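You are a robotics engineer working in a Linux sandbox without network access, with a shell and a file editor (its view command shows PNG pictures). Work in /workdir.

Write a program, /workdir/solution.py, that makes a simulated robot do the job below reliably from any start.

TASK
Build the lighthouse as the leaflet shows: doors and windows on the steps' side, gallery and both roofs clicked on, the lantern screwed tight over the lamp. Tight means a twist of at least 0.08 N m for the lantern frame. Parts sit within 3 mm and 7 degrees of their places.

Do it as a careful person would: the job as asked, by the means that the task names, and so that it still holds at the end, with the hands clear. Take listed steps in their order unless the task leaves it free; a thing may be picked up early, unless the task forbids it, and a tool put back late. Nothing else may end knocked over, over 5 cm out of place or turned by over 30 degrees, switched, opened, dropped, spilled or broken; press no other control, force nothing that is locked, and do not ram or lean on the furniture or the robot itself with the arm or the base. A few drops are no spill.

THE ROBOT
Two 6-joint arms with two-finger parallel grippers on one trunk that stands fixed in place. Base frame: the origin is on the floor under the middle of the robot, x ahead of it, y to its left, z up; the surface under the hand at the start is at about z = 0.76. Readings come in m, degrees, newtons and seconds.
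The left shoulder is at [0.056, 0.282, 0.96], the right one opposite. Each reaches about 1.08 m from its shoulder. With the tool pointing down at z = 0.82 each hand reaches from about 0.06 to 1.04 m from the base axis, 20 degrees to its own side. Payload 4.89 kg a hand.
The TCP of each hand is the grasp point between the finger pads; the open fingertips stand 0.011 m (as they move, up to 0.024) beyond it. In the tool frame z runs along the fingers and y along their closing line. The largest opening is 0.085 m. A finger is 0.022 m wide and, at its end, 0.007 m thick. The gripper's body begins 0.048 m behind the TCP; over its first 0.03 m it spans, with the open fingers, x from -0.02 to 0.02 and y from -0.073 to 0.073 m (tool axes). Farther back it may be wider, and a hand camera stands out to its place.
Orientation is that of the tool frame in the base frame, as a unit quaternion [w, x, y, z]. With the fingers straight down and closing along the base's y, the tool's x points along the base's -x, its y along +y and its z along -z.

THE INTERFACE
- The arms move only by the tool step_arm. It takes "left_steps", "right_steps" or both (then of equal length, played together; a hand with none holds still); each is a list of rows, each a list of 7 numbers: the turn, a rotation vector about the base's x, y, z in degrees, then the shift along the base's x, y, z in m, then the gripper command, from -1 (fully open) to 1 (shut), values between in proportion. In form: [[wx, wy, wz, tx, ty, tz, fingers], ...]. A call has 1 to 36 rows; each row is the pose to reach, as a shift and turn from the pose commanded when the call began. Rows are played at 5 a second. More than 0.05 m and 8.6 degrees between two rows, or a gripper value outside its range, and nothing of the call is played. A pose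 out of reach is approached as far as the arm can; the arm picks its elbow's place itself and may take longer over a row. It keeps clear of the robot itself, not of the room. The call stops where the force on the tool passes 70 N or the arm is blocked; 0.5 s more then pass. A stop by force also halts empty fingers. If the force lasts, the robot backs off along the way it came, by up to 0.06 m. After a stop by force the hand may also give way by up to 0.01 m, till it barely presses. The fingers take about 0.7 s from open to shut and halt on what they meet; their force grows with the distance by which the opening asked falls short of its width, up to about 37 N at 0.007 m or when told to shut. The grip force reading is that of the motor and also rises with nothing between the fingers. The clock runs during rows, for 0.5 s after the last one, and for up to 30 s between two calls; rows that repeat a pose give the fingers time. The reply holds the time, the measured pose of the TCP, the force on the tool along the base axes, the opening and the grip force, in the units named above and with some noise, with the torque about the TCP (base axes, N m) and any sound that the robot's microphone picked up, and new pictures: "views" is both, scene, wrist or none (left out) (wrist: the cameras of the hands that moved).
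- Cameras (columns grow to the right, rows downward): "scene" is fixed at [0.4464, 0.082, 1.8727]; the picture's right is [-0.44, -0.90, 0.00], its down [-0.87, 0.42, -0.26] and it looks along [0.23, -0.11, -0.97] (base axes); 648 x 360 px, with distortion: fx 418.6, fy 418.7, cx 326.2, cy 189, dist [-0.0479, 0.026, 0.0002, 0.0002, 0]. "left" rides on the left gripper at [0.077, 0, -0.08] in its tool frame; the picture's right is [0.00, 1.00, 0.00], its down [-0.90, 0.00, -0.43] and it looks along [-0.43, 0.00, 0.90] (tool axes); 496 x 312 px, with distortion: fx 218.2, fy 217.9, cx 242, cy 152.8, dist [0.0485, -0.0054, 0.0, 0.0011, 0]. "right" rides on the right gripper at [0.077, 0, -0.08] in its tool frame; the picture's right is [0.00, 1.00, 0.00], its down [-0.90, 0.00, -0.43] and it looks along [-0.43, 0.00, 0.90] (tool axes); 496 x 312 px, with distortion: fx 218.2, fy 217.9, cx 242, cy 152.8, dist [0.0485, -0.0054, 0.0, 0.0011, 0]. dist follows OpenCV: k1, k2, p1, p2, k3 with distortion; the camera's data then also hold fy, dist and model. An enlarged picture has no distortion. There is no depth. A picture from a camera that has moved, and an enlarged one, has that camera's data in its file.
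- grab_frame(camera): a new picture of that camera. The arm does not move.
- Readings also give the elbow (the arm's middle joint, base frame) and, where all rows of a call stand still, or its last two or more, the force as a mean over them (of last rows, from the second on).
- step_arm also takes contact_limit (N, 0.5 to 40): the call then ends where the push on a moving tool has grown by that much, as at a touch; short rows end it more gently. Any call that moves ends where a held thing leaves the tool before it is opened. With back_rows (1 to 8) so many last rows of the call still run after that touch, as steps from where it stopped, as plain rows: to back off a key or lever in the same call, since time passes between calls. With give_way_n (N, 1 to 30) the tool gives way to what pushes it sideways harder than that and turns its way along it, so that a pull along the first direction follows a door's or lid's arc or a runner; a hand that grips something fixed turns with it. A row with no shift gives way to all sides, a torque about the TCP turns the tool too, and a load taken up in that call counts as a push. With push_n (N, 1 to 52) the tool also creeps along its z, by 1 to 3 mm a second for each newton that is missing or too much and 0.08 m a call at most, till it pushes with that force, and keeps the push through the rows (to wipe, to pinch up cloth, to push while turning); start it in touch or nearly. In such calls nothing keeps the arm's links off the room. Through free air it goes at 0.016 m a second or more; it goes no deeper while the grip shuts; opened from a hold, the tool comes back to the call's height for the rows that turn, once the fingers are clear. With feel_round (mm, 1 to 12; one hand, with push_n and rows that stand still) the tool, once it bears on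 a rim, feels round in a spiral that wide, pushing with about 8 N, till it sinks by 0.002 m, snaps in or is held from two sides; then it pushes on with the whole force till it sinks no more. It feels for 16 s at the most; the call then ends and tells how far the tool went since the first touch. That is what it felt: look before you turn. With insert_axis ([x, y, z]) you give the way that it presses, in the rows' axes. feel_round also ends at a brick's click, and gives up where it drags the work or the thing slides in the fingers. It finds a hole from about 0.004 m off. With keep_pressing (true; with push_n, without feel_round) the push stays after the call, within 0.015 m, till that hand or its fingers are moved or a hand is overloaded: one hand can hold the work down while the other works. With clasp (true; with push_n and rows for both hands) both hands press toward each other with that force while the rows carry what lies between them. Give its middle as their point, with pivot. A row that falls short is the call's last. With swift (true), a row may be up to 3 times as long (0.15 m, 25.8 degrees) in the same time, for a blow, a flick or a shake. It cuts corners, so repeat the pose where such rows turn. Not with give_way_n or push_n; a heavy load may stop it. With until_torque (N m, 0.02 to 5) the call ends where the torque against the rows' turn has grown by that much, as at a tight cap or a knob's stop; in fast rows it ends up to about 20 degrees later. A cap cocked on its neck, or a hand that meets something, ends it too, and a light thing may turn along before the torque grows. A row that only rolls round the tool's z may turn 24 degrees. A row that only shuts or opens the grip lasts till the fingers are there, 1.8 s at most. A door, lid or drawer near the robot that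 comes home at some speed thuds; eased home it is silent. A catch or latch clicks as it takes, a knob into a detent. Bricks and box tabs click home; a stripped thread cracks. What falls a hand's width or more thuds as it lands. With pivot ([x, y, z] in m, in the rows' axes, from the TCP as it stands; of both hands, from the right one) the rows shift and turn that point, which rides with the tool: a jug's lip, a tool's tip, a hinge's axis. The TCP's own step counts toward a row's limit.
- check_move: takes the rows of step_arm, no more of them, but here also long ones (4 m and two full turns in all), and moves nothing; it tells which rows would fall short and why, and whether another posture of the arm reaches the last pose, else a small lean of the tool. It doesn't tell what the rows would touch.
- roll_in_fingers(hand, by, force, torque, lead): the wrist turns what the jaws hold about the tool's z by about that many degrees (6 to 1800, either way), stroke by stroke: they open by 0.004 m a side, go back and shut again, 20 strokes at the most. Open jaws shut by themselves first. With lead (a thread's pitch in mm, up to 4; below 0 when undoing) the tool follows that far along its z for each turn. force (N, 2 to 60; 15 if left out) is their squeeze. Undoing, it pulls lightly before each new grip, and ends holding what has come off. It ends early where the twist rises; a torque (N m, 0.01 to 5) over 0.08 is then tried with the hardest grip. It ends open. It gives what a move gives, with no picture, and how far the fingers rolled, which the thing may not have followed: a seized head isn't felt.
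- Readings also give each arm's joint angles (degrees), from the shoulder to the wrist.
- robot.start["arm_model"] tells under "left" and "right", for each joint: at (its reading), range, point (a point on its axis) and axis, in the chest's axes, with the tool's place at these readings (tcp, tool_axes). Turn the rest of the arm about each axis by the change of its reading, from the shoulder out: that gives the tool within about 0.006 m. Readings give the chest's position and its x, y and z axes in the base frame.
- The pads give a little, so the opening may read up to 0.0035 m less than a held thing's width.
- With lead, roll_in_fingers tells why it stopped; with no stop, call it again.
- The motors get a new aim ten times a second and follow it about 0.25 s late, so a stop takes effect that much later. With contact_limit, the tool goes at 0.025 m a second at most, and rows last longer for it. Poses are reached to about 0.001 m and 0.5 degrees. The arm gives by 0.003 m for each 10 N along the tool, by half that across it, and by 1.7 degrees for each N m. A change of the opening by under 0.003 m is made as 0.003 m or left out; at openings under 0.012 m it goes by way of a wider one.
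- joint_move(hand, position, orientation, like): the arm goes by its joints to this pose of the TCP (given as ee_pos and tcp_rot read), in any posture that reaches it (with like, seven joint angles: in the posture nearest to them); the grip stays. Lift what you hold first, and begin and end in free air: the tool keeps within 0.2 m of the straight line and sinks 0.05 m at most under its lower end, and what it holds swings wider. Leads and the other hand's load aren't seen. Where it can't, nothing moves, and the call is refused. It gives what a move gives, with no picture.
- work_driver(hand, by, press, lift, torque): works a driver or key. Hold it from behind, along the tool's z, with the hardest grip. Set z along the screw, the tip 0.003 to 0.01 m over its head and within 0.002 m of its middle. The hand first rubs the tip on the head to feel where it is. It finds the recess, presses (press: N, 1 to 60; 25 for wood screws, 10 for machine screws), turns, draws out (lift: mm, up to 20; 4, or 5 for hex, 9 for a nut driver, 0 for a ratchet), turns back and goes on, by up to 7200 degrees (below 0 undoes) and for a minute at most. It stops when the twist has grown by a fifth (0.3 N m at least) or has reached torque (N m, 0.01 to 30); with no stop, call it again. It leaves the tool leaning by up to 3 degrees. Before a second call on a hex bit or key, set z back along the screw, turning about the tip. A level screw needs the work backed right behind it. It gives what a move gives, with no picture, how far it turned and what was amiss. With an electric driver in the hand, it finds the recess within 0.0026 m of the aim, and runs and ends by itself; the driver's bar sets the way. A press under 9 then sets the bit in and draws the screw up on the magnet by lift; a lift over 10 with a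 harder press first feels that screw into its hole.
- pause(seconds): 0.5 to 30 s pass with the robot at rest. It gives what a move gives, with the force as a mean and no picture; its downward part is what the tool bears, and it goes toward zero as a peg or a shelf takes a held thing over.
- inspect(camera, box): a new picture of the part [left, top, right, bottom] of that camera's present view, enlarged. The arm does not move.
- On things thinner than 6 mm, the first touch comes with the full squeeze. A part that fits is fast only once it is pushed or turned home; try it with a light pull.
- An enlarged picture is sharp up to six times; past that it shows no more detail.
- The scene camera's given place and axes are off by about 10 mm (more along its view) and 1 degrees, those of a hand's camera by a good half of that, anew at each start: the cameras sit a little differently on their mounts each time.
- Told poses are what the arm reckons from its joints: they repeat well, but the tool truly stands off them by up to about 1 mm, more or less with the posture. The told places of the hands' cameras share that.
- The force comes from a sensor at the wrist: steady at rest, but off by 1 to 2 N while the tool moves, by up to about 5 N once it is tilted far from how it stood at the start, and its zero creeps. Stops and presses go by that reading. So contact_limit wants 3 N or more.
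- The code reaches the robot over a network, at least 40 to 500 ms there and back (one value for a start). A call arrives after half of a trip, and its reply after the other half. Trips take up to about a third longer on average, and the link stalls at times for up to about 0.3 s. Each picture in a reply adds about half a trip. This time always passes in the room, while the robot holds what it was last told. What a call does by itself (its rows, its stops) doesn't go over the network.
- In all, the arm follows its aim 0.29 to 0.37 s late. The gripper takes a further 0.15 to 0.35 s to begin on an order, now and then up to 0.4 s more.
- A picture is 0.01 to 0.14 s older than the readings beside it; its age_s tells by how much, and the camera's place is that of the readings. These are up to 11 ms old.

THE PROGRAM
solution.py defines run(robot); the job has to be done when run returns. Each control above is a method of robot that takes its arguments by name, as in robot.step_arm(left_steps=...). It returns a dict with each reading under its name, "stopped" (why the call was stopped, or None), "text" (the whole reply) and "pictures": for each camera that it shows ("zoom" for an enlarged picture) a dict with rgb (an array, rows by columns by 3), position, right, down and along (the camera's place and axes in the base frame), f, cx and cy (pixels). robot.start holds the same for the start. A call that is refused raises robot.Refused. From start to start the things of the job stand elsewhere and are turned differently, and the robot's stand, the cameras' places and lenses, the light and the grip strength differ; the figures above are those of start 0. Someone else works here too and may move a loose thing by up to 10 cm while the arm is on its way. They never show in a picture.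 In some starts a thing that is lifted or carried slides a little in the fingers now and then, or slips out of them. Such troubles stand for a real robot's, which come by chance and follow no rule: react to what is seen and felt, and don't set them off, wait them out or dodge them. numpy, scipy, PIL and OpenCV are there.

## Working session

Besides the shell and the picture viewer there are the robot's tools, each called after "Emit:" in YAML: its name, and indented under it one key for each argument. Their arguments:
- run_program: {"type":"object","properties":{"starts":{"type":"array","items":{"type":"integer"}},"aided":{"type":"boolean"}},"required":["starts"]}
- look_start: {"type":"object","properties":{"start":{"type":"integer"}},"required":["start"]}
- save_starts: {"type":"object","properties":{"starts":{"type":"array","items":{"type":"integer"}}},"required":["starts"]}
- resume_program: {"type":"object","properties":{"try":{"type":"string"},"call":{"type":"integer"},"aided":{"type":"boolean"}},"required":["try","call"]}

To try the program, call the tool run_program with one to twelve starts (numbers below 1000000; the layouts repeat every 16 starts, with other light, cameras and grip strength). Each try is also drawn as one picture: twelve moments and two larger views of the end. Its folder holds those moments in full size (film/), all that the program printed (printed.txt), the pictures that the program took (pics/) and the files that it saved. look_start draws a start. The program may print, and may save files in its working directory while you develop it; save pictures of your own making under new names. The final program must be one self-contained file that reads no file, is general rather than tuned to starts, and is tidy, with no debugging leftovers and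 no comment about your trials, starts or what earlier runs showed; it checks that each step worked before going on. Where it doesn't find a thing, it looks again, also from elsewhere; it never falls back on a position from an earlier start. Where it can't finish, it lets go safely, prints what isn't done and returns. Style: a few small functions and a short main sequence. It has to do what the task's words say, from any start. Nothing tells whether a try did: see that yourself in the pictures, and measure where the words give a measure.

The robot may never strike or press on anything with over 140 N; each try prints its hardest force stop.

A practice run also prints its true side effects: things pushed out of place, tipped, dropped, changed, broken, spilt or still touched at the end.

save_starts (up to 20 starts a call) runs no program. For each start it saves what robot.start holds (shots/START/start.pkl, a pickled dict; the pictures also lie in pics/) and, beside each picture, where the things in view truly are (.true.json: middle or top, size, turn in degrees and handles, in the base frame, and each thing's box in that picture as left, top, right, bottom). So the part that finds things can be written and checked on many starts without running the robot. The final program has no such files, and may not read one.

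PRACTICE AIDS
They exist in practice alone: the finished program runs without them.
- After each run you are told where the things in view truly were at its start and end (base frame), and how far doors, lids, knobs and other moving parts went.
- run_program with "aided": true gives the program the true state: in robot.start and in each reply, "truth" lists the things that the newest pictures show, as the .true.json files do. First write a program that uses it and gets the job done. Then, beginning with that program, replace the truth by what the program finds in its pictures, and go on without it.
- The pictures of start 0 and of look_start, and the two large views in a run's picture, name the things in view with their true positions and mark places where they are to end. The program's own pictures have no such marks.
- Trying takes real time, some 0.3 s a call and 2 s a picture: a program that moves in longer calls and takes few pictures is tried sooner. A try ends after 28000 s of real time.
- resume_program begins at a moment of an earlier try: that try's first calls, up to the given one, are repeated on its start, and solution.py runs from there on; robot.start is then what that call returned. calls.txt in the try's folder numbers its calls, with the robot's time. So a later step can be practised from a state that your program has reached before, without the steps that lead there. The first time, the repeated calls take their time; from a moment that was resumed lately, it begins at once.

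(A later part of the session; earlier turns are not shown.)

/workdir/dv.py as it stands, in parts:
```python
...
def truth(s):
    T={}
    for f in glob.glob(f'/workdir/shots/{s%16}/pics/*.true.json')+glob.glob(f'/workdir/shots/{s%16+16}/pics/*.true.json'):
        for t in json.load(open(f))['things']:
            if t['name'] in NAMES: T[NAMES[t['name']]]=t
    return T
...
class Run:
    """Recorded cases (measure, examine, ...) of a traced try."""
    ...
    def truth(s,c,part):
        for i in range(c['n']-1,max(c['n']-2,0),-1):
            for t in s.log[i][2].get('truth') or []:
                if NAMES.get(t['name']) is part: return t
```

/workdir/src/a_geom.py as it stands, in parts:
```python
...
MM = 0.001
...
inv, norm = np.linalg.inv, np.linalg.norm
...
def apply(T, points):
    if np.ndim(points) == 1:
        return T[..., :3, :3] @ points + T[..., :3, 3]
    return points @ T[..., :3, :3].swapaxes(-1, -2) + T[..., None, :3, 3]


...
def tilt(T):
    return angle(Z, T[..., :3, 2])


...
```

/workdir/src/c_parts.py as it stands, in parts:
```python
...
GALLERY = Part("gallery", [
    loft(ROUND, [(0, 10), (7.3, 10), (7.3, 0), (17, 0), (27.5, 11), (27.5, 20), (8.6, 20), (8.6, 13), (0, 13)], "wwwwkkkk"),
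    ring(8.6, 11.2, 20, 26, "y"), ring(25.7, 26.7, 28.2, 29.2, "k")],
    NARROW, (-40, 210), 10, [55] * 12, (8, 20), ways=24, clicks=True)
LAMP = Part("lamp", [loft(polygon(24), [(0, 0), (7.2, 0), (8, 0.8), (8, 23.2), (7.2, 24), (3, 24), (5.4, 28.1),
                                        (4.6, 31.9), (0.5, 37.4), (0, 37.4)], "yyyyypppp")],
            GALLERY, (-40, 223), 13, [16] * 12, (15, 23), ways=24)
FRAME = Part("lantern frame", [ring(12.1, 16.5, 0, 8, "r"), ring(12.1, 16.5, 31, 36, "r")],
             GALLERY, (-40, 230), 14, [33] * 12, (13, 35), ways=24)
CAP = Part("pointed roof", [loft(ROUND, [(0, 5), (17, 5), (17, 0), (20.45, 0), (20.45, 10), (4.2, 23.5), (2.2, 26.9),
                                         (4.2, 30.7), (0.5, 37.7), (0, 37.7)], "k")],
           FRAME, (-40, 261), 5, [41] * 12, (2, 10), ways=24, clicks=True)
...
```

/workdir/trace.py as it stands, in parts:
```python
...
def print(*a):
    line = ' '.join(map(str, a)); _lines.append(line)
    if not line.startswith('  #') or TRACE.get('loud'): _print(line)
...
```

View /workdir/v/a.png

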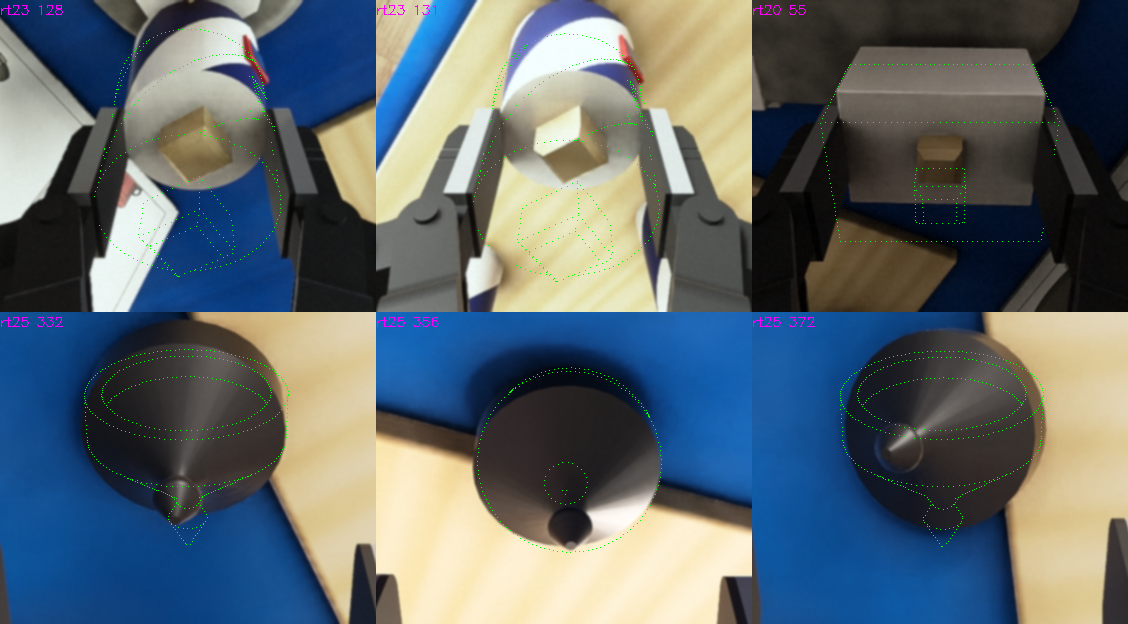

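```bash
cd /workdir && export OMP_NUM_THREADS=1; cat > t_log.py <<'E'
exec(open('dv.py').read())
R=Run(sys.argv[1])
for i in range(int(sys.argv[2])-1,int(sys.argv[3])):
    n,k,r=R.log[i]
    if n=='inspect': print(i+1,'look'); continue
    h=[x for x in k if x.endswith('_steps')][0][:-6]
    print(i+1,h[0],len(k[h+'_steps']),'t',r['t'],(np.array(r[h+'_ee_pos'])*1000).round(),'w',r[h+'_gripper_width'],'g',r[h+'_grip_force'],'F',r[h+'_force'],(r['stopped'] or '')[:70],r['text'].partition('heard:')[2][:30])
E
python t_log.py 014_start23 125 133;  python t_log.py 014_start20 51 56; cat > t_m2.py <<'E'
exec(open('dv.py').read())
for f in sorted(glob.glob('runs/01[34]_*')):
    R=Run(f[5:]); o=[]
    for c in R.cases:
        if c['kind']=='measure' and c['held']==c['part'].name and c['part'] is not LAMP:
            p,T=c['part'],c['args'][1]; t=R.truth(c,p)
            if t:
                d=(np.array(t['centre'])-apply(T,p.middle))/MM+(0,0,2*(p in (GALLERY,CAP,FRAME)))
                if norm(d)>3: o.append(f"{c['n']} {p.name[:9]} {d.round()} {t['tilt']-round(tilt(T))}")
    if o: print(f[5:],*o,sep=' | ')
E
python t_m2.py
```

```text
125 l 1 t 304.9 [783. 160. 811.] w 0.0497 g 36.5 F [-0.1, -0.3, 0.4]  
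126 l 6 t 307.6 [782. 160. 841.] w 0.0455 g 36.1 F [-0.1, -0.1, -0.6]  
127 l 7 t 309.9 [844.  26. 887.] w 0.0455 g 35.7 F [-0.1, 0.0, -0.5]  
128 look
129 l 6 t 312.6 [844.  26. 916.] w 0.0455 g 35.8 F [-0.3, -0.1, -0.9]  
130 l 18 t 317.1 [665. 327. 844.] w 0.0455 g 35.6 F [0.3, -0.3, -0.5]  
131 look
132 l 7 t 319.1 [665. 327. 841.] w 0.0455 g 35.6 F [-0.4, -1.0, 0.8] stopped in row 3 (left hand): the force on the tool changed by as much 
133 l 6 t 321.1 [665. 327. 870.] w 0.0455 g 35.8 F [-0.5, -0.8, -1.4]  
51 r 14 t 152.6 [ 753. -430.  795.] w 0.0664 g 0.0 F [0.2, 0.4, 0.8]  
52 r 1 t 154.6 [ 754. -430.  795.] w 0.0559 g 39.0 F [-0.5, 0.0, -0.2]  
53 r 6 t 156.5 [ 754. -430.  824.] w 0.0559 g 38.8 F [0.1, 0.1, -0.5]  
54 r 14 t 160.2 [726. -37. 840.] w 0.0559 g 38.5 F [0.2, -0.1, -0.3]  
55 look
56 r 6 t 162.8 [726. -37. 870.] w 0.0559 g 38.7 F [-0.4, 0.6, -0.1]  
013_start22 | 55 cottage [ 1. -2. -3.] -1 | 78 cottage r [ 0.  0. -6.] 2
013_start23 | 181 middle dr [ 0. -1. -4.] 0
014_start20 | 55 cottage [ -0.  -0. -14.] 1 | 58 cottage [  0.   0. -14.] 1 | 281 gallery [ 1. -0. -4.] 0
014_start23 | 77 cottage r [-1. -1. -4.] 0 | 104 plinth [ 1.  1. -3.] 1 | 128 wide drum [ -1.  -0. -30.] 0 | 131 wide drum [ -1.   0. -30.] 1 | 135 wide drum [  0.   0. -30.] 1 | 139 wide drum [ -1.   0. -30.] 1
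014_start25 | 105 plinth [-0.  1. -4.] 0
```

```bash
cd /workdir && wc -l src/* && cat src/a_geom.py src/b_shape.py src/c_parts.py
```

```text
  109 src/a_geom.py
   87 src/b_shape.py
   89 src/c_parts.py
  257 src/d_see.py
   78 src/e_site.py
  165 src/f_arm.py
  131 src/g_find.py
  399 src/h_job.py
 1315 total
"""Builds the model lighthouse in the leaflet's order.

Shapes of the parts are fitted to the hand cameras' pictures, which are first calibrated on the rock.
Each part is found, stood up if need be, set in its place by touch, and looked at again.
"""
from collections import Counter
from functools import lru_cache
from itertools import product

import cv2
import numpy as np
from scipy.ndimage import gaussian_filter, maximum_filter1d
from scipy.spatial import ConvexHull
from scipy.spatial.transform import Rotation

MM = 0.001
X, Y, Z = np.eye(3)
inv, norm = np.linalg.inv, np.linalg.norm
chance = np.random.default_rng(0)


class Mishap(Exception):
    """A step did not work."""


# ---------------------------------------------------------------- poses (4 x 4 matrices, or stacks of them)

def pose(position=(0, 0, 0), axes=np.eye(3)):
    T = np.zeros((*np.broadcast_shapes(np.shape(position)[:-1], axes.shape[:-2]), 4, 4))
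    T[..., :3, :3], T[..., :3, 3], T[..., 3, 3] = axes, position, 1
    return T


def turn(axis, degrees=1):
    return pose(axes=Rotation.from_rotvec(np.multiply.outer(degrees, axis), degrees=True).as_matrix())


def rotation(T):
    """The rotation vector of a pose, in degrees."""
    return Rotation.from_matrix(T[..., :3, :3]).as_rotvec(degrees=True)


def apply(T, points):
    if np.ndim(points) == 1:
        return T[..., :3, :3] @ points + T[..., :3, 3]
    return points @ T[..., :3, :3].swapaxes(-1, -2) + T[..., None, :3, 3]


def unit(v):
    return v / (norm(v, axis=-1, keepdims=True) + 1e-12)


def angle(u, v):
    return np.degrees(np.arccos(np.clip((unit(u) * unit(v)).sum(-1), -1, 1)))


def raised(T, height):
    return pose(np.multiply.outer(height, Z)) @ T


def about(centre, degrees):
    """A turn about the vertical through a point."""
    return pose(centre) @ turn(Z, degrees) @ pose(-centre)


def nudge(T, step, pivot):
    """T changed by a step: a shift, and a rotation vector (radians) about a point of its own."""
    centre = apply(T, pivot)
    return pose(centre + step[..., :3], Rotation.from_rotvec(step[..., 3:]).as_matrix()) @ pose(-centre) @ T


def step_between(start, T, pivot):
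    return np.r_[apply(T, pivot) - apply(start, pivot), np.radians(rotation(T @ inv(start)))]


def leeway(sideways, upward, lean, spin):
    """How far a pose may be off (mm, degrees), as the sizes of a step."""
    return np.r_[np.multiply([sideways, sideways, upward], MM), np.radians([lean, lean, spin])] + 1e-7


def yaw(T):
    return np.degrees(np.arctan2(T[..., 1, 0], T[..., 0, 0]))


def tilt(T):
    return angle(Z, T[..., :3, 2])


def level(T):
    return pose(T[:3, 3]) @ turn(Z, yaw(T))


def leaning(axis):
    """The rotation vector (degrees) that tips the vertical onto an axis."""
    return unit(np.cross(Z, axis)) * angle(Z, axis)[..., None]


DOWN = turn(Y, 180)


def tool_pose(terms):
    """The pose of a tool from its six terms: x, y, z, lean about x and y, azimuth."""
    terms = np.asarray(terms, float)
    return pose(terms[..., :3]) @ turn(terms[..., 3:] * (1, 1, 0)) @ turn(Z, terms[..., 5]) @ DOWN


def tool_terms(T):
    lean = leaning(-T[:3, 2])
    return np.r_[T[:3, 3], lean[:2], yaw(turn(-lean) @ T @ DOWN)]


# ---------------------------------------------------------------- shapes

PAINTS = "wnrkyspc"  # white, navy, red, black, yellow, stone, pale wood, cloth


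def polygon(sides, phase=0.0):
    a = (np.arange(sides) + phase) * 2 * np.pi / sides
    return np.c_[np.cos(a), np.sin(a)]


SQUARE, OCTAGON, ROUND = polygon(4, 0.5) * np.sqrt(2), polygon(8, 0.5) / np.cos(np.pi / 8), polygon(36)


def loft(outline, profile, paints, at=(0, 0, 0), twist=0):
    """A solid in mm: the outline scaled to each (rx, [ry,] z) of the profile, one paint a band."""
    rings = np.array([apply(turn(Z, twist * p[-1]), np.c_[outline * p[:-1], np.full(len(outline), p[-1])])
                      for p in profile])
    bands = [np.resize([PAINTS.index(c) for c in band], len(outline)) for band in paints]
    return (rings + at) * MM, np.resize(bands, (len(profile) - 1, len(outline)))


def post(outline, size, height, paint, at=(0, 0, 0), chamfer=0):
    size = np.broadcast_to(size, 2)
    profile = [(0, 0), (*size, 0), (*size, height - chamfer), (*(size - chamfer), height), (0, height)]
    return loft(outline, profile if chamfer else profile[:3] + profile[4:], paint, at)


def ring(inner, outer, low, high, paint):
    return loft(ROUND, [(inner, low), (outer, low), (outer, high), (inner, high), (inner, low)], paint)


class Shape:
    """The faces of some solids, with points spread over the faces and along the edges."""

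    def __init__(self, solids):
        quads, paints, pairs, ends = [], [], [], []
        for rings, paint in solids:
            beside = np.roll(rings, -1, axis=1)
            face = sum(map(len, quads)) + np.arange(paint.size).reshape(paint.shape)
            quads.append(np.stack([rings[:-1], beside[:-1], beside[1:], rings[1:]], 2).reshape(-1, 4, 3))
            paints.append(paint.ravel())
            pairs += [np.stack([face, np.roll(face, 1, axis)], -1).reshape(-1, 2) for axis in (0, 1)]
            ends += [quads[-1][:, [0, 1]], quads[-1][:, [3, 0]]]
        quads, self.paint, pairs, ends = map(np.concatenate, (quads, paints, pairs, ends))
        area = np.cross(quads[:, 2] - quads[:, 0], quads[:, 3] - quads[:, 1])
        self.normal = unit(area)
        self.triangles = np.concatenate([quads[:, :3], quads[:, [0, 2, 3]]])
        self.solids = [rings.reshape(-1, 3) for rings, _ in solids]
        self.hull = ConvexHull(np.concatenate(self.solids))
        self.corners = self.hull.points[self.hull.vertices]
        self.middle = (self.corners.min(0) + self.corners.max(0)) / 2
        self.radius = norm(self.corners - self.middle, axis=1).max()
        self.spread_over_faces(quads, norm(area, axis=1))
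        self.spread_along_edges(ends, pairs)

    def spread_over_faces(self, quads, area, count=1000):
        self.face = np.searchsorted(np.cumsum(area) / area.sum(), np.arange(0.5, count) * 0.618034 % 1)
        u, v = chance.random((2, count, 1))
        a, b, c, d = quads[self.face].swapaxes(0, 1)
        low, high = norm(a - b, axis=1)[:, None], norm(c - d, axis=1)[:, None]
        v = v * (low + high) / (low + np.sqrt(low ** 2 + v * (high ** 2 - low ** 2)))
        self.skin = (1 - v) * ((1 - u) * a + u * b) + v * ((1 - u) * d + u * c)

    def spread_along_edges(self, ends, pairs):
        along = ends[:, 1] - ends[:, 0]
        length = np.cumsum(norm(along, axis=1))
        place = np.arange(0.3 * MM, length[-1], self.radius / 28)
        edge = np.searchsorted(length, place)
        self.tangent, self.sides = unit(along[edge]), pairs[edge]
        self.edge_points = ends[edge, 1] - (length[edge] - place)[:, None] * self.tangent
        normals, paints = self.normal[self.sides], self.paint[self.sides]
        bend = angle(normals[:, 0], normals[:, 1])
        self.crisp = (bend > 32) | (paints[:, 0] != paints[:, 1])
        halo = self.edge_points + 4 * MM * unit(normals.sum(1))
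        outside = (halo @ self.hull.equations[:, :3].T + self.hull.equations[:, 3]).max(1) > MM
        pick = np.searchsorted(np.cumsum(bend * outside) / (bend * outside).sum(), np.arange(0.5, 500) * 0.618034 % 1)
        self.halo, self.halo_edge, self.halo_weight = halo[pick], pick, 1 / bend[pick]


def hidden(points, triangles):
    """Which points lie behind a triangle, seen from the origin."""
    facing = triangles[np.linalg.det(triangles) < -1e-12]
    weights = inv(facing.swapaxes(1, 2)).astype(np.float32) @ points.T.astype(np.float32)
    behind = weights.sum(1) > 1 + 0.8 * MM / norm(points, axis=1)
    return ((weights.min(1) > 0) & behind).any(0)


# ---------------------------------------------------------------- the kit and the hand (mm)

class Part(Shape):
    """A part of the kit. Its origin is the middle of its foot; doors and windows face its -y.

    base, seat: what it sits on, and its x and z on the rock. entry: how far above the seat it meets the base.
    widths: across the jaws, for even turns over half a round. band: between which heights it can be gripped.
    alike: in how many turns it looks nearly the same. ways: in how many turns it is right.
    """

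    def __init__(self, name, solids, base=None, seat=(0, 0), entry=0, widths=(), band=(0, 0), alike=1, ways=1, clicks=False):
        super().__init__(solids)
        self.name, self.base, self.seat = name, base, pose(np.array([seat[0], 0, seat[1]]) * MM)
        self.entry, self.widths, self.band = entry * MM, np.array(widths) * MM, np.array(band) * MM
        self.alike, self.ways, self.clicks = alike, ways, clicks
        self.squat = bool(2 * self.middle[2] < 1.15 * min(self.widths, default=0))


def opening(x, y, z, half, height, paint):
    """A door or window: a frame of that paint round a navy pane."""
    return [post(SQUARE, (half, 1.5), height, paint, (x, y + 1.5, z)),
            post(SQUARE, (half - 1.5, 0.5), height - 3, "n", (x, y + 0.3, z + 1.5))]


def peg(z, half=8, height=12, outline=SQUARE, x=0):
    return post(outline, half, height, "p", (x, 0, z), 2)


def socket(half, paint, x=0):
    return post(SQUARE, half, 0.2, paint, (x, 0, -0.05))


def drum(name, foot, top, phase, top_peg, base, z):
    profile = [(0, 0), *zip(np.linspace(foot, top, 9), np.linspace(0, 52, 9)), (0, 52)]
    body = loft(polygon(36, phase / 10), profile, ["w", *["n" * 9 + "w" * 9] * 8, "w"], twist=2.77)
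    solids = [body, top_peg, socket(8.3, "w"), *opening(0, -(foot + top) / 2 - 1.1, 17.2, 6.15, 17.4, "r")]
    return Part(name, solids, base, (-40, z), 12, [foot + top] * 12, (20, 42), alike=2)


BOARD = Part("board", [post(SQUARE, (120, 155), 9, "p")])
ROCK = Part("rock", [
    loft(np.sign(polygon(48)) * abs(polygon(48)) ** 0.77,
         [(0, 0), (99.4, 59.7, 0), (100.4, 62.8, 6.1), (98, 61.4, 16.5), (90.3, 56.2, 24), (0, 24)], "s"),
    peg(24, x=-40), *[post(polygon(16), 4, 11, "p", (x, 0, 24), 1.6) for x in (32, 58)],
    post(SQUARE, (11, 12.6), 24.6, "w", (-40, -46.6, 0)), post(SQUARE, (11, 4.2), 11.8, "w", (-40, -62, 0))], alike=2)
COTTAGE = Part("cottage", [
    post(SQUARE, (28, 20), 30, "w"), peg(30, 6, 8), socket(4.3, "w", -13), socket(4.3, "w", 13),
    *opening(-12, -21.3, 0.5, 6.6, 20.6, "w"), *opening(12, -21.3, 11, 7, 14, "r")],
    ROCK, (45, 24), 11, (40, 56), (6, 28), alike=2)
ROOF = Part("cottage roof", [loft(SQUARE, [(0, 0), (31, 24, 0), (31, 24, 8), (31, 0.01, 24.9)], "r")],
            COTTAGE, (45, 54), 8, (48, 62), (2, 8), ways=2, clicks=True)
PLINTH = Part("plinth", [
    loft(OCTAGON, [(0, 0), (28.3, 0), (28.3, 25), (28.3, 30), (0, 30)], "rrww"), peg(30), socket(8.3, "r"),
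    *opening(0, -29.5, 1.4, 7, 21.3, "w")], ROCK, (-40, 24), 12, [56.6] * 4, (7, 28), alike=8)
WIDE = drum("wide drum", 26.6, 23.35, 90.5, peg(52), PLINTH, 54)
MIDDLE = drum("middle drum", 23.35, 20.05, 54.5, peg(52), WIDE, 106)
NARROW = drum("narrow drum", 20.05, 16.75, 18.5, peg(52, 7, 10, ROUND), MIDDLE, 158)
GALLERY = Part("gallery", [
    loft(ROUND, [(0, 10), (7.3, 10), (7.3, 0), (17, 0), (27.5, 11), (27.5, 20), (8.6, 20), (8.6, 13), (0, 13)], "wwwwkkkk"),
    ring(8.6, 11.2, 20, 26, "y"), ring(25.7, 26.7, 28.2, 29.2, "k")],
    NARROW, (-40, 210), 10, [55] * 12, (8, 20), ways=24, clicks=True)
LAMP = Part("lamp", [loft(polygon(24), [(0, 0), (7.2, 0), (8, 0.8), (8, 23.2), (7.2, 24), (3, 24), (5.4, 28.1),
                                        (4.6, 31.9), (0.5, 37.4), (0, 37.4)], "yyyyypppp")],
            GALLERY, (-40, 223), 13, [16] * 12, (15, 23), ways=24)
FRAME = Part("lantern frame", [ring(12.1, 16.5, 0, 8, "r"), ring(12.1, 16.5, 31, 36, "r")],
             GALLERY, (-40, 230), 14, [33] * 12, (13, 35), ways=24)
CAP = Part("pointed roof", [loft(ROUND, [(0, 5), (17, 5), (17, 0), (20.45, 0), (20.45, 10), (4.2, 23.5), (2.2, 26.9),
                                         (4.2, 30.7), (0.5, 37.7), (0, 37.7)], "k")],
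           FRAME, (-40, 261), 5, [41] * 12, (2, 10), ways=24, clicks=True)
LEAFLET_ORDER = COTTAGE, ROOF, PLINTH, WIDE, MIDDLE, NARROW, GALLERY, LAMP, FRAME, CAP

OPEN, PAD = 85 * MM, 11 * MM  # the widest opening; half a finger's width


def fingertips(width):
    """How far the fingertips stand beyond the TCP at an opening."""
    return np.sqrt((57.15 * MM) ** 2 - (width / 2 - 5.3 * MM) ** 2) - 32.6 * MM


@lru_cache(None)
def gripper(millimetres):
    """The gripper with its camera at an opening, in the tool frame."""
    tip, half = fingertips(millimetres * MM) / MM, millimetres / 2
    fingers = [post(SQUARE, size, height, "k", (0, side * (half + out), tip - back)) for side in (-1, 1)
               for size, height, out, back in (((11, 3.7), 37.5, 3.7, 37.5), ((7.5, 3.5), 33, 11, 37.5), ((19, 12), 20, 15, 57))]
    links = post(SQUARE, (20, max(half + 31, 62)), 50, "k", (0, 0, -98))
    return Shape([*fingers, links, post(OCTAGON, 42, 130, "k", (0, 0, -202)), post(SQUARE, (80, 22), 37, "k", (25, 0, -115))])
```

```bash
cd /workdir && cat src/d_see.py src/e_site.py
```

```text
# ---------------------------------------------------------------- pictures

WOOD = 190, 165, 120  # how the boards look in the light in which the paints look like this:
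COLOURS = [("w", 234, 234, 230), ("w", 198, 194, 186), ("w", 160, 141, 123), ("n", 29, 30, 70), ("n", 60, 59, 85),
           ("r", 190, 40, 35), ("r", 120, 51, 40), ("k", 29, 32, 28), ("k", 47, 45, 38), ("y", 169, 119, 20),
           ("y", 208, 174, 79), ("s", 128, 121, 107), ("p", 208, 187, 140), ("p", 145, 119, 82), ("c", 15, 61, 122)]
RIM, THING = len(PAINTS), 2 * len(PAINTS)  # a shot's maps: each paint; the same mixed with the last; anything on the table


def tones(rgb):
    """Colours on a scale on which a change of light is a shift."""
    rgb = np.asarray(rgb, np.float32)
    return np.log((rgb + 10) / (320 - rgb))


def wood_tone(rgb):
    pixels = tones(rgb[::4, ::4]).reshape(-1, 3)
    woody = pixels[abs(pixels[:, 0] - pixels[:, 2] - 0.92) < 0.38]
    return np.median(np.r_[woody, [tones(WOOD)]], 0)


def paint_shares(rgb, wood):
    """For each paint, how likely each pixel is to show it, in a light that gives wood this tone."""
    contrasts = np.float32([[10, 0, 1.1], [-10, -10, 1.1], [0, 10, 1.1]])
    features = (tones(rgb) - wood + tones(WOOD)) @ contrasts
    shares = np.zeros((len(PAINTS), *rgb.shape[:2]), np.float32)
    for paint, *colour in COLOURS:
        shares[PAINTS.index(paint)] += (1 + ((features - tones(colour) @ contrasts) ** 2).sum(-1) / 4) ** -3
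    return shares / shares.sum(0)


def told_place(picture):
    axes = np.column_stack([picture[name] for name in ("right", "down", "along")])
    return pose(picture["position"], Rotation.from_matrix(axes).as_matrix())


class Shot:
    """An enlarged picture. mount, shared by a camera's shots, corrects its told place.

    screens are shapes, with their poses, that may stand in the way; those nearer than depth are blanked out.
    """

    def __init__(self, picture, mount, wood, screens=(), depth=np.inf):
        self.f, self.centre = picture["f"], np.float32([picture["cx"], picture["cy"]])
        self.told, self.mount = told_place(picture), mount
        self.rgb = cv2.GaussianBlur(picture["rgb"].astype(np.float32), (0, 0), 0.8)
        self.size, self.screens = np.array(self.rgb.shape[1::-1]), np.zeros((0, 3, 3))
        blank = np.pad(np.zeros(self.size[::-1] - 2, np.uint8), 1, constant_values=1)
        for shape, T in screens:
            triangles = apply(inv(self.camera) @ T, shape.triangles)
            outlines = self.pixels(triangles)
            matter = (outlines.max(1) > 0).all(1) & (outlines.min(1) < self.size).all(1) & (np.linalg.det(triangles) < 0)
            self.screens = np.concatenate([self.screens, apply(self.camera, triangles[matter])])
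            for outline in outlines[matter & (triangles[..., 2].min(1) > 0.01) & (triangles[..., 2].max(1) < depth)]:
                cv2.fillConvexPoly(blank, outline.astype(np.int32), 1)
        shares = paint_shares(self.rgb, wood)
        thing = 1 - sum(shares[PAINTS.index(paint)] for paint in "spc")
        self.shares = np.r_[shares, (shares + thing) / 2, [thing]] - 2 * blank

    @property
    def camera(self):
        return self.told @ self.mount

    def pixels(self, points):
        """Where points, given in the camera's frame, appear."""
        return points[..., :2] * (self.f / np.maximum(points[..., 2:], 0.01)) + self.centre

    def sees(self, points, shape, T):
        """Which points of a shape at T, both in the camera's frame, are in plain view."""
        pixels = self.pixels(points)
        inside = ((pixels > 3) & (pixels < self.size - 4)).all(-1)
        return inside & ~hidden(points, np.concatenate([apply(T, shape.triangles), apply(inv(self.camera), self.screens)]))

    def share(self, paint, pixels):
        """The share of a paint at pixels; less 2 where the picture ends or is screened."""
        u, v = (np.clip(pixels[..., i] + 0.5, 0, int(self.size[i]) - 1).astype(np.int32) for i in (0, 1))
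        return self.shares.take((paint * self.size[1] + v) * self.size[0] + u)


# ---------------------------------------------------------------- searching pictures by colour

def likeness(shape, shots, poses, count=150):
    """For each pose, how far the shape's paints show within its outline and end there (up to 1)."""
    skin, face, halo, edge = shape.skin[:count], shape.face[:count], shape.halo[:count], shape.halo_edge[:count]
    shown, seen = np.zeros((2, 2, len(poses)))
    for shot in shots:
        T = (inv(shot.camera) @ poses).astype(np.float32)
        eye = -(T[:, None, :3, 3] @ T[:, :3, :3])[:, 0]
        front, *sides = [eye @ np.float32(shape.normal[faces].T) - np.float32(shape.normal[faces] * points).sum(1)
                         for faces, points in [(face, skin), *((s, shape.edge_points[edge]) for s in shape.sides[edge].T)]]
        outline = (sides[0] * sides[1] < 0) * np.float32(shape.halo_weight[:count])
        for i, (points, faces, weight) in enumerate([(skin, face, front.clip(0)), (halo, shape.sides[edge, 0], outline)]):
            share = shot.share(shape.paint[faces] + i * RIM, shot.pixels(apply(T, np.float32(points))))
            weight = weight * (share >= 0) / (weight.sum(1, keepdims=True) + 1e-9)
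            shown[i] += (weight * share).sum(1)
            seen[i] += weight.sum(1)
    return shown[0] / (seen[0] + 0.2) - 0.8 * (shown[1] + 0.05) / (seen[1] + 0.1)


def evolve(shape, shots, poses, spread, rounds=9):
    """The best pose, and its likeness, among ever smaller changes of the best ones so far."""
    for size in 0.75 ** np.arange(rounds):
        best = poses[np.argsort(-likeness(shape, shots, poses))[:20]]
        sizes = size * spread * chance.uniform(0.2, 1, (200, 2)).repeat(3, 1)
        poses = np.r_[best, scattered(shape, best.repeat(10, 0), sizes, 200)]
    scores = likeness(shape, shots, poses, 500)
    return scores.max(), poses[scores.argmax()]


def resting(shape, places, attitudes=np.eye(4)):
    """Poses of a shape that rests on these places in these attitudes, turned at random."""
    T = pose(axes=(turn(Z, chance.uniform(0, 360, len(places))) @ attitudes)[:, :3, :3])
    lowest = (T[:, 2, :3] @ shape.corners.T).min(1)
    return pose(places - apply(T, shape.middle) * (1, 1, 0) - np.outer(lowest, Z)) @ T


def any_attitudes(part, count):
    """Standing, leaning, lying and, for a squat part, overturned attitudes, at random."""
    tilts = np.array([(0, 0)] * 3 + [(0, 35)] * 2 + [(87, 95)] * 2 + [(120, 180)] * part.squat)
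    return turn(X, chance.uniform(*chance.choice(tilts, count).T)) @ turn(Z, chance.uniform(0, 360, count))


def scattered(shape, T, spread, count=400):
    """Poses at random round T."""
    return nudge(T, chance.normal(size=(count, 6)) * spread, shape.middle)


# ---------------------------------------------------------------- fitting a shape to the edges in pictures

FREE, UPRIGHT, FLAT = leeway(30, 30, 90, 90), leeway(30, 30, 0, 90), leeway(30, 0, 0, 90)


def visible_edges(shot, shape, T):
    """Edge points in view: index, place and direction across in the picture, paints before and after."""
    T = inv(shot.camera) @ T
    points = apply(T, shape.edge_points)
    front = np.einsum("nsk,nk->ns", shape.normal[shape.sides] @ T[:3, :3].T, points) < 0
    index = np.flatnonzero((front[:, 0] != front[:, 1]) | (front[:, 0] & shape.crisp))
    index = index[shot.sees(points[index], shape, T)]
    pixels = shot.pixels(points[index])
    along = unit(shot.pixels(points[index] + 0.1 * MM * shape.tangent[index] @ T[:3, :3].T) - pixels)
    return index, pixels, along[:, ::-1] * (-1, 1), np.where(front[index], shape.paint[shape.sides[index]], -1)


def match_edges(shot, shape, T, reach):
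    """Looks across each visible edge, as far as reach, for the edge in the picture, and says how clear it is."""
    index, pixels, across, paints = visible_edges(shot, shape, T)
    if not len(index):
        return index, pixels, across, np.zeros(0)
    span = max(reach * shot.f / norm(apply(T, shape.middle) - shot.camera[:3, 3]), 2)
    steps = np.arange(-int(span) - 2, int(span) + 3)
    line = pixels[:, None] + steps[:, None] * across[:, None]
    lines = [np.float32(line + side * across[:, None, ::-1] * (-1, 1)) for side in (-1.5, 0, 1.5)]
    colour = np.sqrt(np.mean([cv2.remap(shot.rgb, at, None, cv2.INTER_LINEAR, None, cv2.BORDER_REPLICATE) for at in lines], 0) + 10)
    slope = norm(colour[:, 2:] - colour[:, :-2], axis=2)
    before, here, after = slope[:, :-2], slope[:, 1:-1], slope[:, 2:]
    score = (here >= before) * (here > after) * here ** 2 / (here ** 2 + 0.35 ** 2)
    for side, shift in ((0, -2.5), (1, 2.5)):
        share = shot.share(paints[:, side, None], line[:, 2:-2] + shift * across[:, None]) % 2
        score *= np.where(paints[:, side, None] < 0, 1, 0.3 + 0.7 * np.minimum(2.5 * share, 1))
    rows, best = np.arange(len(index)), (score * np.exp(-(steps[2:-2] / span) ** 2) * here ** 0.25).argmax(1)
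    before, here, after = before[rows, best], here[rows, best], after[rows, best]
    offset = steps[2:-2][best] + np.clip((after - before) / (4 * here - 2 * before - 2 * after + 1e-6), -0.5, 0.5)
    return index, pixels + offset[:, None] * across, across, score[rows, best]


def edge_errors(shot, shape, T, match):
    """How far matched edges lie off (m), and how that changes with the shape's and the camera's pose."""
    index, found, across, _ = match
    world = apply(T, shape.edge_points[index])
    points = apply(inv(shot.camera), world)
    error = ((shot.pixels(points) - found) * across).sum(1) * points[:, 2] / shot.f
    push = np.c_[across, -(across * points[:, :2]).sum(1) / points[:, 2]]
    push_world = push @ shot.camera[:3, :3].T
    return error, np.c_[push_world, np.cross(world - apply(T, shape.middle), push_world), -push, -np.cross(points, push)]


def weighed(shots, shape, T, matches, slack):
    """The errors of all matches, their slopes, and weights that fall off beyond the slack."""
    error, slopes = map(np.concatenate, zip(*[edge_errors(shot, shape, T, m) for shot, m in zip(shots, matches)]))
    return error, slopes, np.concatenate([m[3] for m in matches]) / (1 + (error / slack) ** 2)


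def fit(shape, shots, T, reaches=(4, 2.5, 1.5, 1, 0.7), spread=FREE, expected=None):
    """The pose near T at which the shape's edges meet the pictures'. A small spread draws it toward the expected one."""
    pull, expected = (MM / spread) ** 2, T if expected is None else expected
    damping = np.diag(np.repeat([0.2, 0.2 * shape.radius ** 2], 3) + pull)
    for reach in np.multiply(reaches, MM):
        matches = [match_edges(shot, shape, T, reach) for shot in shots]
        for _ in range(3):
            error, slopes, weight = weighed(shots, shape, T, matches, 0.4 * reach)
            J = slopes[:, :6]
            urge = J.T @ (weight * error) + pull * step_between(expected, T, shape.middle)
            T = nudge(T, -np.linalg.solve(J.T * weight @ J + damping, urge), shape.middle)
    return T


def agreement(shape, shots, T):
    """For each edge point that should be in view, how well the pictures show it there (0 to 1)."""
    slack = max(0.5 * MM, norm((shots[0].camera - T)[:3, 3]) / 420)
    return weighed(shots, shape, T, [match_edges(shot, shape, T, 2 * slack) for shot in shots], slack)[2]


def clarity(shape, shots, T):
    """How well the edges bear a pose out, from 0 to 1."""
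    edges = agreement(shape, shots, T)
    return edges.sum() / (len(edges) + 20)


def evidence(shape, shots, T):
    """How well edges and paints together bear a pose out."""
    return (clarity(shape, shots, T) + likeness(shape, shots, T[None], 500)[0]) / 2


def front_found(shape, shots, T):
    """Of the turns in which a shape looks alike, the one that shows its front, and its lead over the next."""
    turns = [fit(shape, shots, T @ turn(Z, 360 * i / shape.alike), (2, 1, 0.7)) for i in range(shape.alike)]
    votes = np.array([(agreement(shape, shots, T) - 0.35).sum() for T in turns] + [-np.inf])
    return turns[votes.argmax()], votes.max() - np.sort(votes)[-2]


def locate(shape, shots, poses, reaches=(4, 2.5, 1.5, 1, 0.7)):
    """The pose that explains the pictures best, searched from these poses along three different axes."""
    rivals = []
    while len(poses) > 20 and len(rivals) < 3:
        rivals.append(fit(shape, shots, evolve(shape, shots, poses, leeway(5, 5, 18, 18), 7)[1], reaches))
        poses = poses[angle(poses[:, :3, 2], rivals[-1][:3, 2]) > 45]
    return max(rivals, key=lambda T: evidence(shape, shots, T) - tilt(T) / 4000)


def refit(shape, shots, T):
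    """The best of the fits from several poses round T."""
    starts = [T, *scattered(shape, T, leeway(1, 1, 10, 10), 8)]
    fits = [fit(shape, shots, T, (6, 4, 2.5, 1.5, 1, 0.7)) for T in starts]
    return max(fits, key=lambda T: evidence(shape, shots, T))


def likeliest(shape, shots, expected, spread):
    """The best fit within about this spread of the expected pose, unless one farther off is much clearer."""
    starts, wide = [expected, *scattered(shape, expected, spread, 8)], leeway(4, 4, 10, 10)
    near = max((fit(shape, shots, T, spread=spread, expected=expected) for T in starts), key=lambda T: clarity(shape, shots, T))
    far = fit(shape, shots, evolve(shape, shots, scattered(shape, expected, wide), wide / 2, 6)[1])
    return far if clarity(shape, shots, far) > clarity(shape, shots, near) + 0.18 else near


def fit_mount(shape, shots, poses):
    """Corrects the camera's mount so that a shape's poses, fitted shot by shot, become one, and returns that."""
    matches = [match_edges(shot, shape, T, MM) for shot, T in zip(shots, poses)]
    T, mount = poses[0], shots[0].mount
    for slack in np.geomspace(20 * MM, 0.4 * MM, 10):
        error, J, weight = weighed(shots, shape, T, matches, slack)
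        step = np.linalg.solve(J.T * weight @ J + 1e-6 * np.eye(12), -J.T @ (weight * error))
        T = nudge(T, step[:6], shape.middle)
        mount[:] = mount @ nudge(np.eye(4), step[6:], np.zeros(3))
    return T


# ---------------------------------------------------------------- the table and what stands on it

class Site:
    """Where the boards, the rock and the parts are, which parts are in place, and which are clicked or screwed on."""

    def __init__(self):
        self.table, self.boards, self.poses, self.built, self.fast = 0.76, [], {}, [], set()
        self.missed = []  # parts, with the points at which a close look did not find them

    def things(self, *but):
        return [(BOARD, T) for T in self.boards] + [(part, T) for part, T in self.poses.items() if part not in but]

    def loose(self):
        return [part for part in LEAFLET_ORDER if part not in self.built]

    def middle(self, part):
        return apply(self.poses[part], part.middle)

    def back(self):
        """The x behind which the leaflet and the rest of the table's things begin."""
        return 15 * MM + max((apply(T, shape.corners)[:, 0].max() for shape, T in self.things(*LEAFLET_ORDER)), default=0.7)

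    def seat(self, part):
        """A part's place: on its base, and turned like the rock."""
        T = self.poses[ROCK] @ part.seat
        T[:2, 3] = (self.poses[part.base] @ inv(part.base.seat) @ part.seat)[:2, 3]
        return T

    def settled(self, part):
        """A part's pose, made level and put at the height of its place."""
        return level(raised(self.poses[part], (self.seat(part) - self.poses[part])[2, 3]))

    def twist(self, part):
        period = 360 / part.ways
        return (yaw(inv(self.poses[ROCK]) @ self.poses[part]) + period / 2) % period - period / 2

    def is_seated(self, part, above=2.5 * MM):
        """Whether a part stands in its place, or at most so far above it."""
        off = inv(self.seat(part)) @ self.poses[part]
        square = tilt(off) < 4 and (part.ways > 2 or abs(self.twist(part)) < 6)
        return square and norm(off[:2, 3]) < 2.5 * MM and -3 * MM < off[2, 3] < above


class Ground:
    """A site's heights, spread sideways by each of some margins. Behind and beside its things it is taken to rise."""

    CELL, MARGINS = 2 * MM, (0, 1, 2, 4, 7, 12)

    def __init__(self, site, *but, rise=1.37):
        x, y = np.arange(650)[:, None] * self.CELL, np.arange(-500, 500) * self.CELL
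        sides = [T[1, 3] + side * (shape.radius + 0.08) for shape, T in site.things() for side in (-1, 1)] or [0]
        rise = rise * np.maximum(np.minimum(x - site.back(), 0.21), np.clip(np.maximum(min(sides) - y, y - max(sides)), 0, 0.065))
        for part in site.poses.keys() & LEAFLET_ORDER:
            cv2.circle(rise, self.cells(site.middle(part)).tolist(), int(part.radius / self.CELL) + 10, 0, -1)
        height = np.float32(site.table + rise)
        solids = [apply(T, solid) for shape, T in site.things(*but) for solid in shape.solids]
        tops = np.zeros_like(height)
        for solid in sorted(solids, key=lambda solid: solid[:, 2].max()):
            cv2.fillConvexPoly(tops, cv2.convexHull(self.cells(solid)), solid[:, 2].max())
        discs = [cv2.getStructuringElement(cv2.MORPH_ELLIPSE, (2 * margin + 1,) * 2) for margin in self.MARGINS]
        self.maps = np.array([cv2.dilate(np.maximum(height, tops), disc) for disc in discs])

    def cells(self, points):
        return np.clip(points[..., 1::-1] / self.CELL + (500.5, 0.5), 0, (999, 649)).astype(np.int32)

    def heights(self, points):
        """The height under each point, for each margin."""
        cells = self.cells(points)
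        return self.maps[:, cells[..., 1], cells[..., 0]]

    def clearance(self, points):
        """How far each set of points stands above the ground, for each margin."""
        return (points[..., 2] - self.heights(points)).min(-1)

    def under(self, points):
        return np.c_[points[:, :2], self.heights(points)[0]]
```

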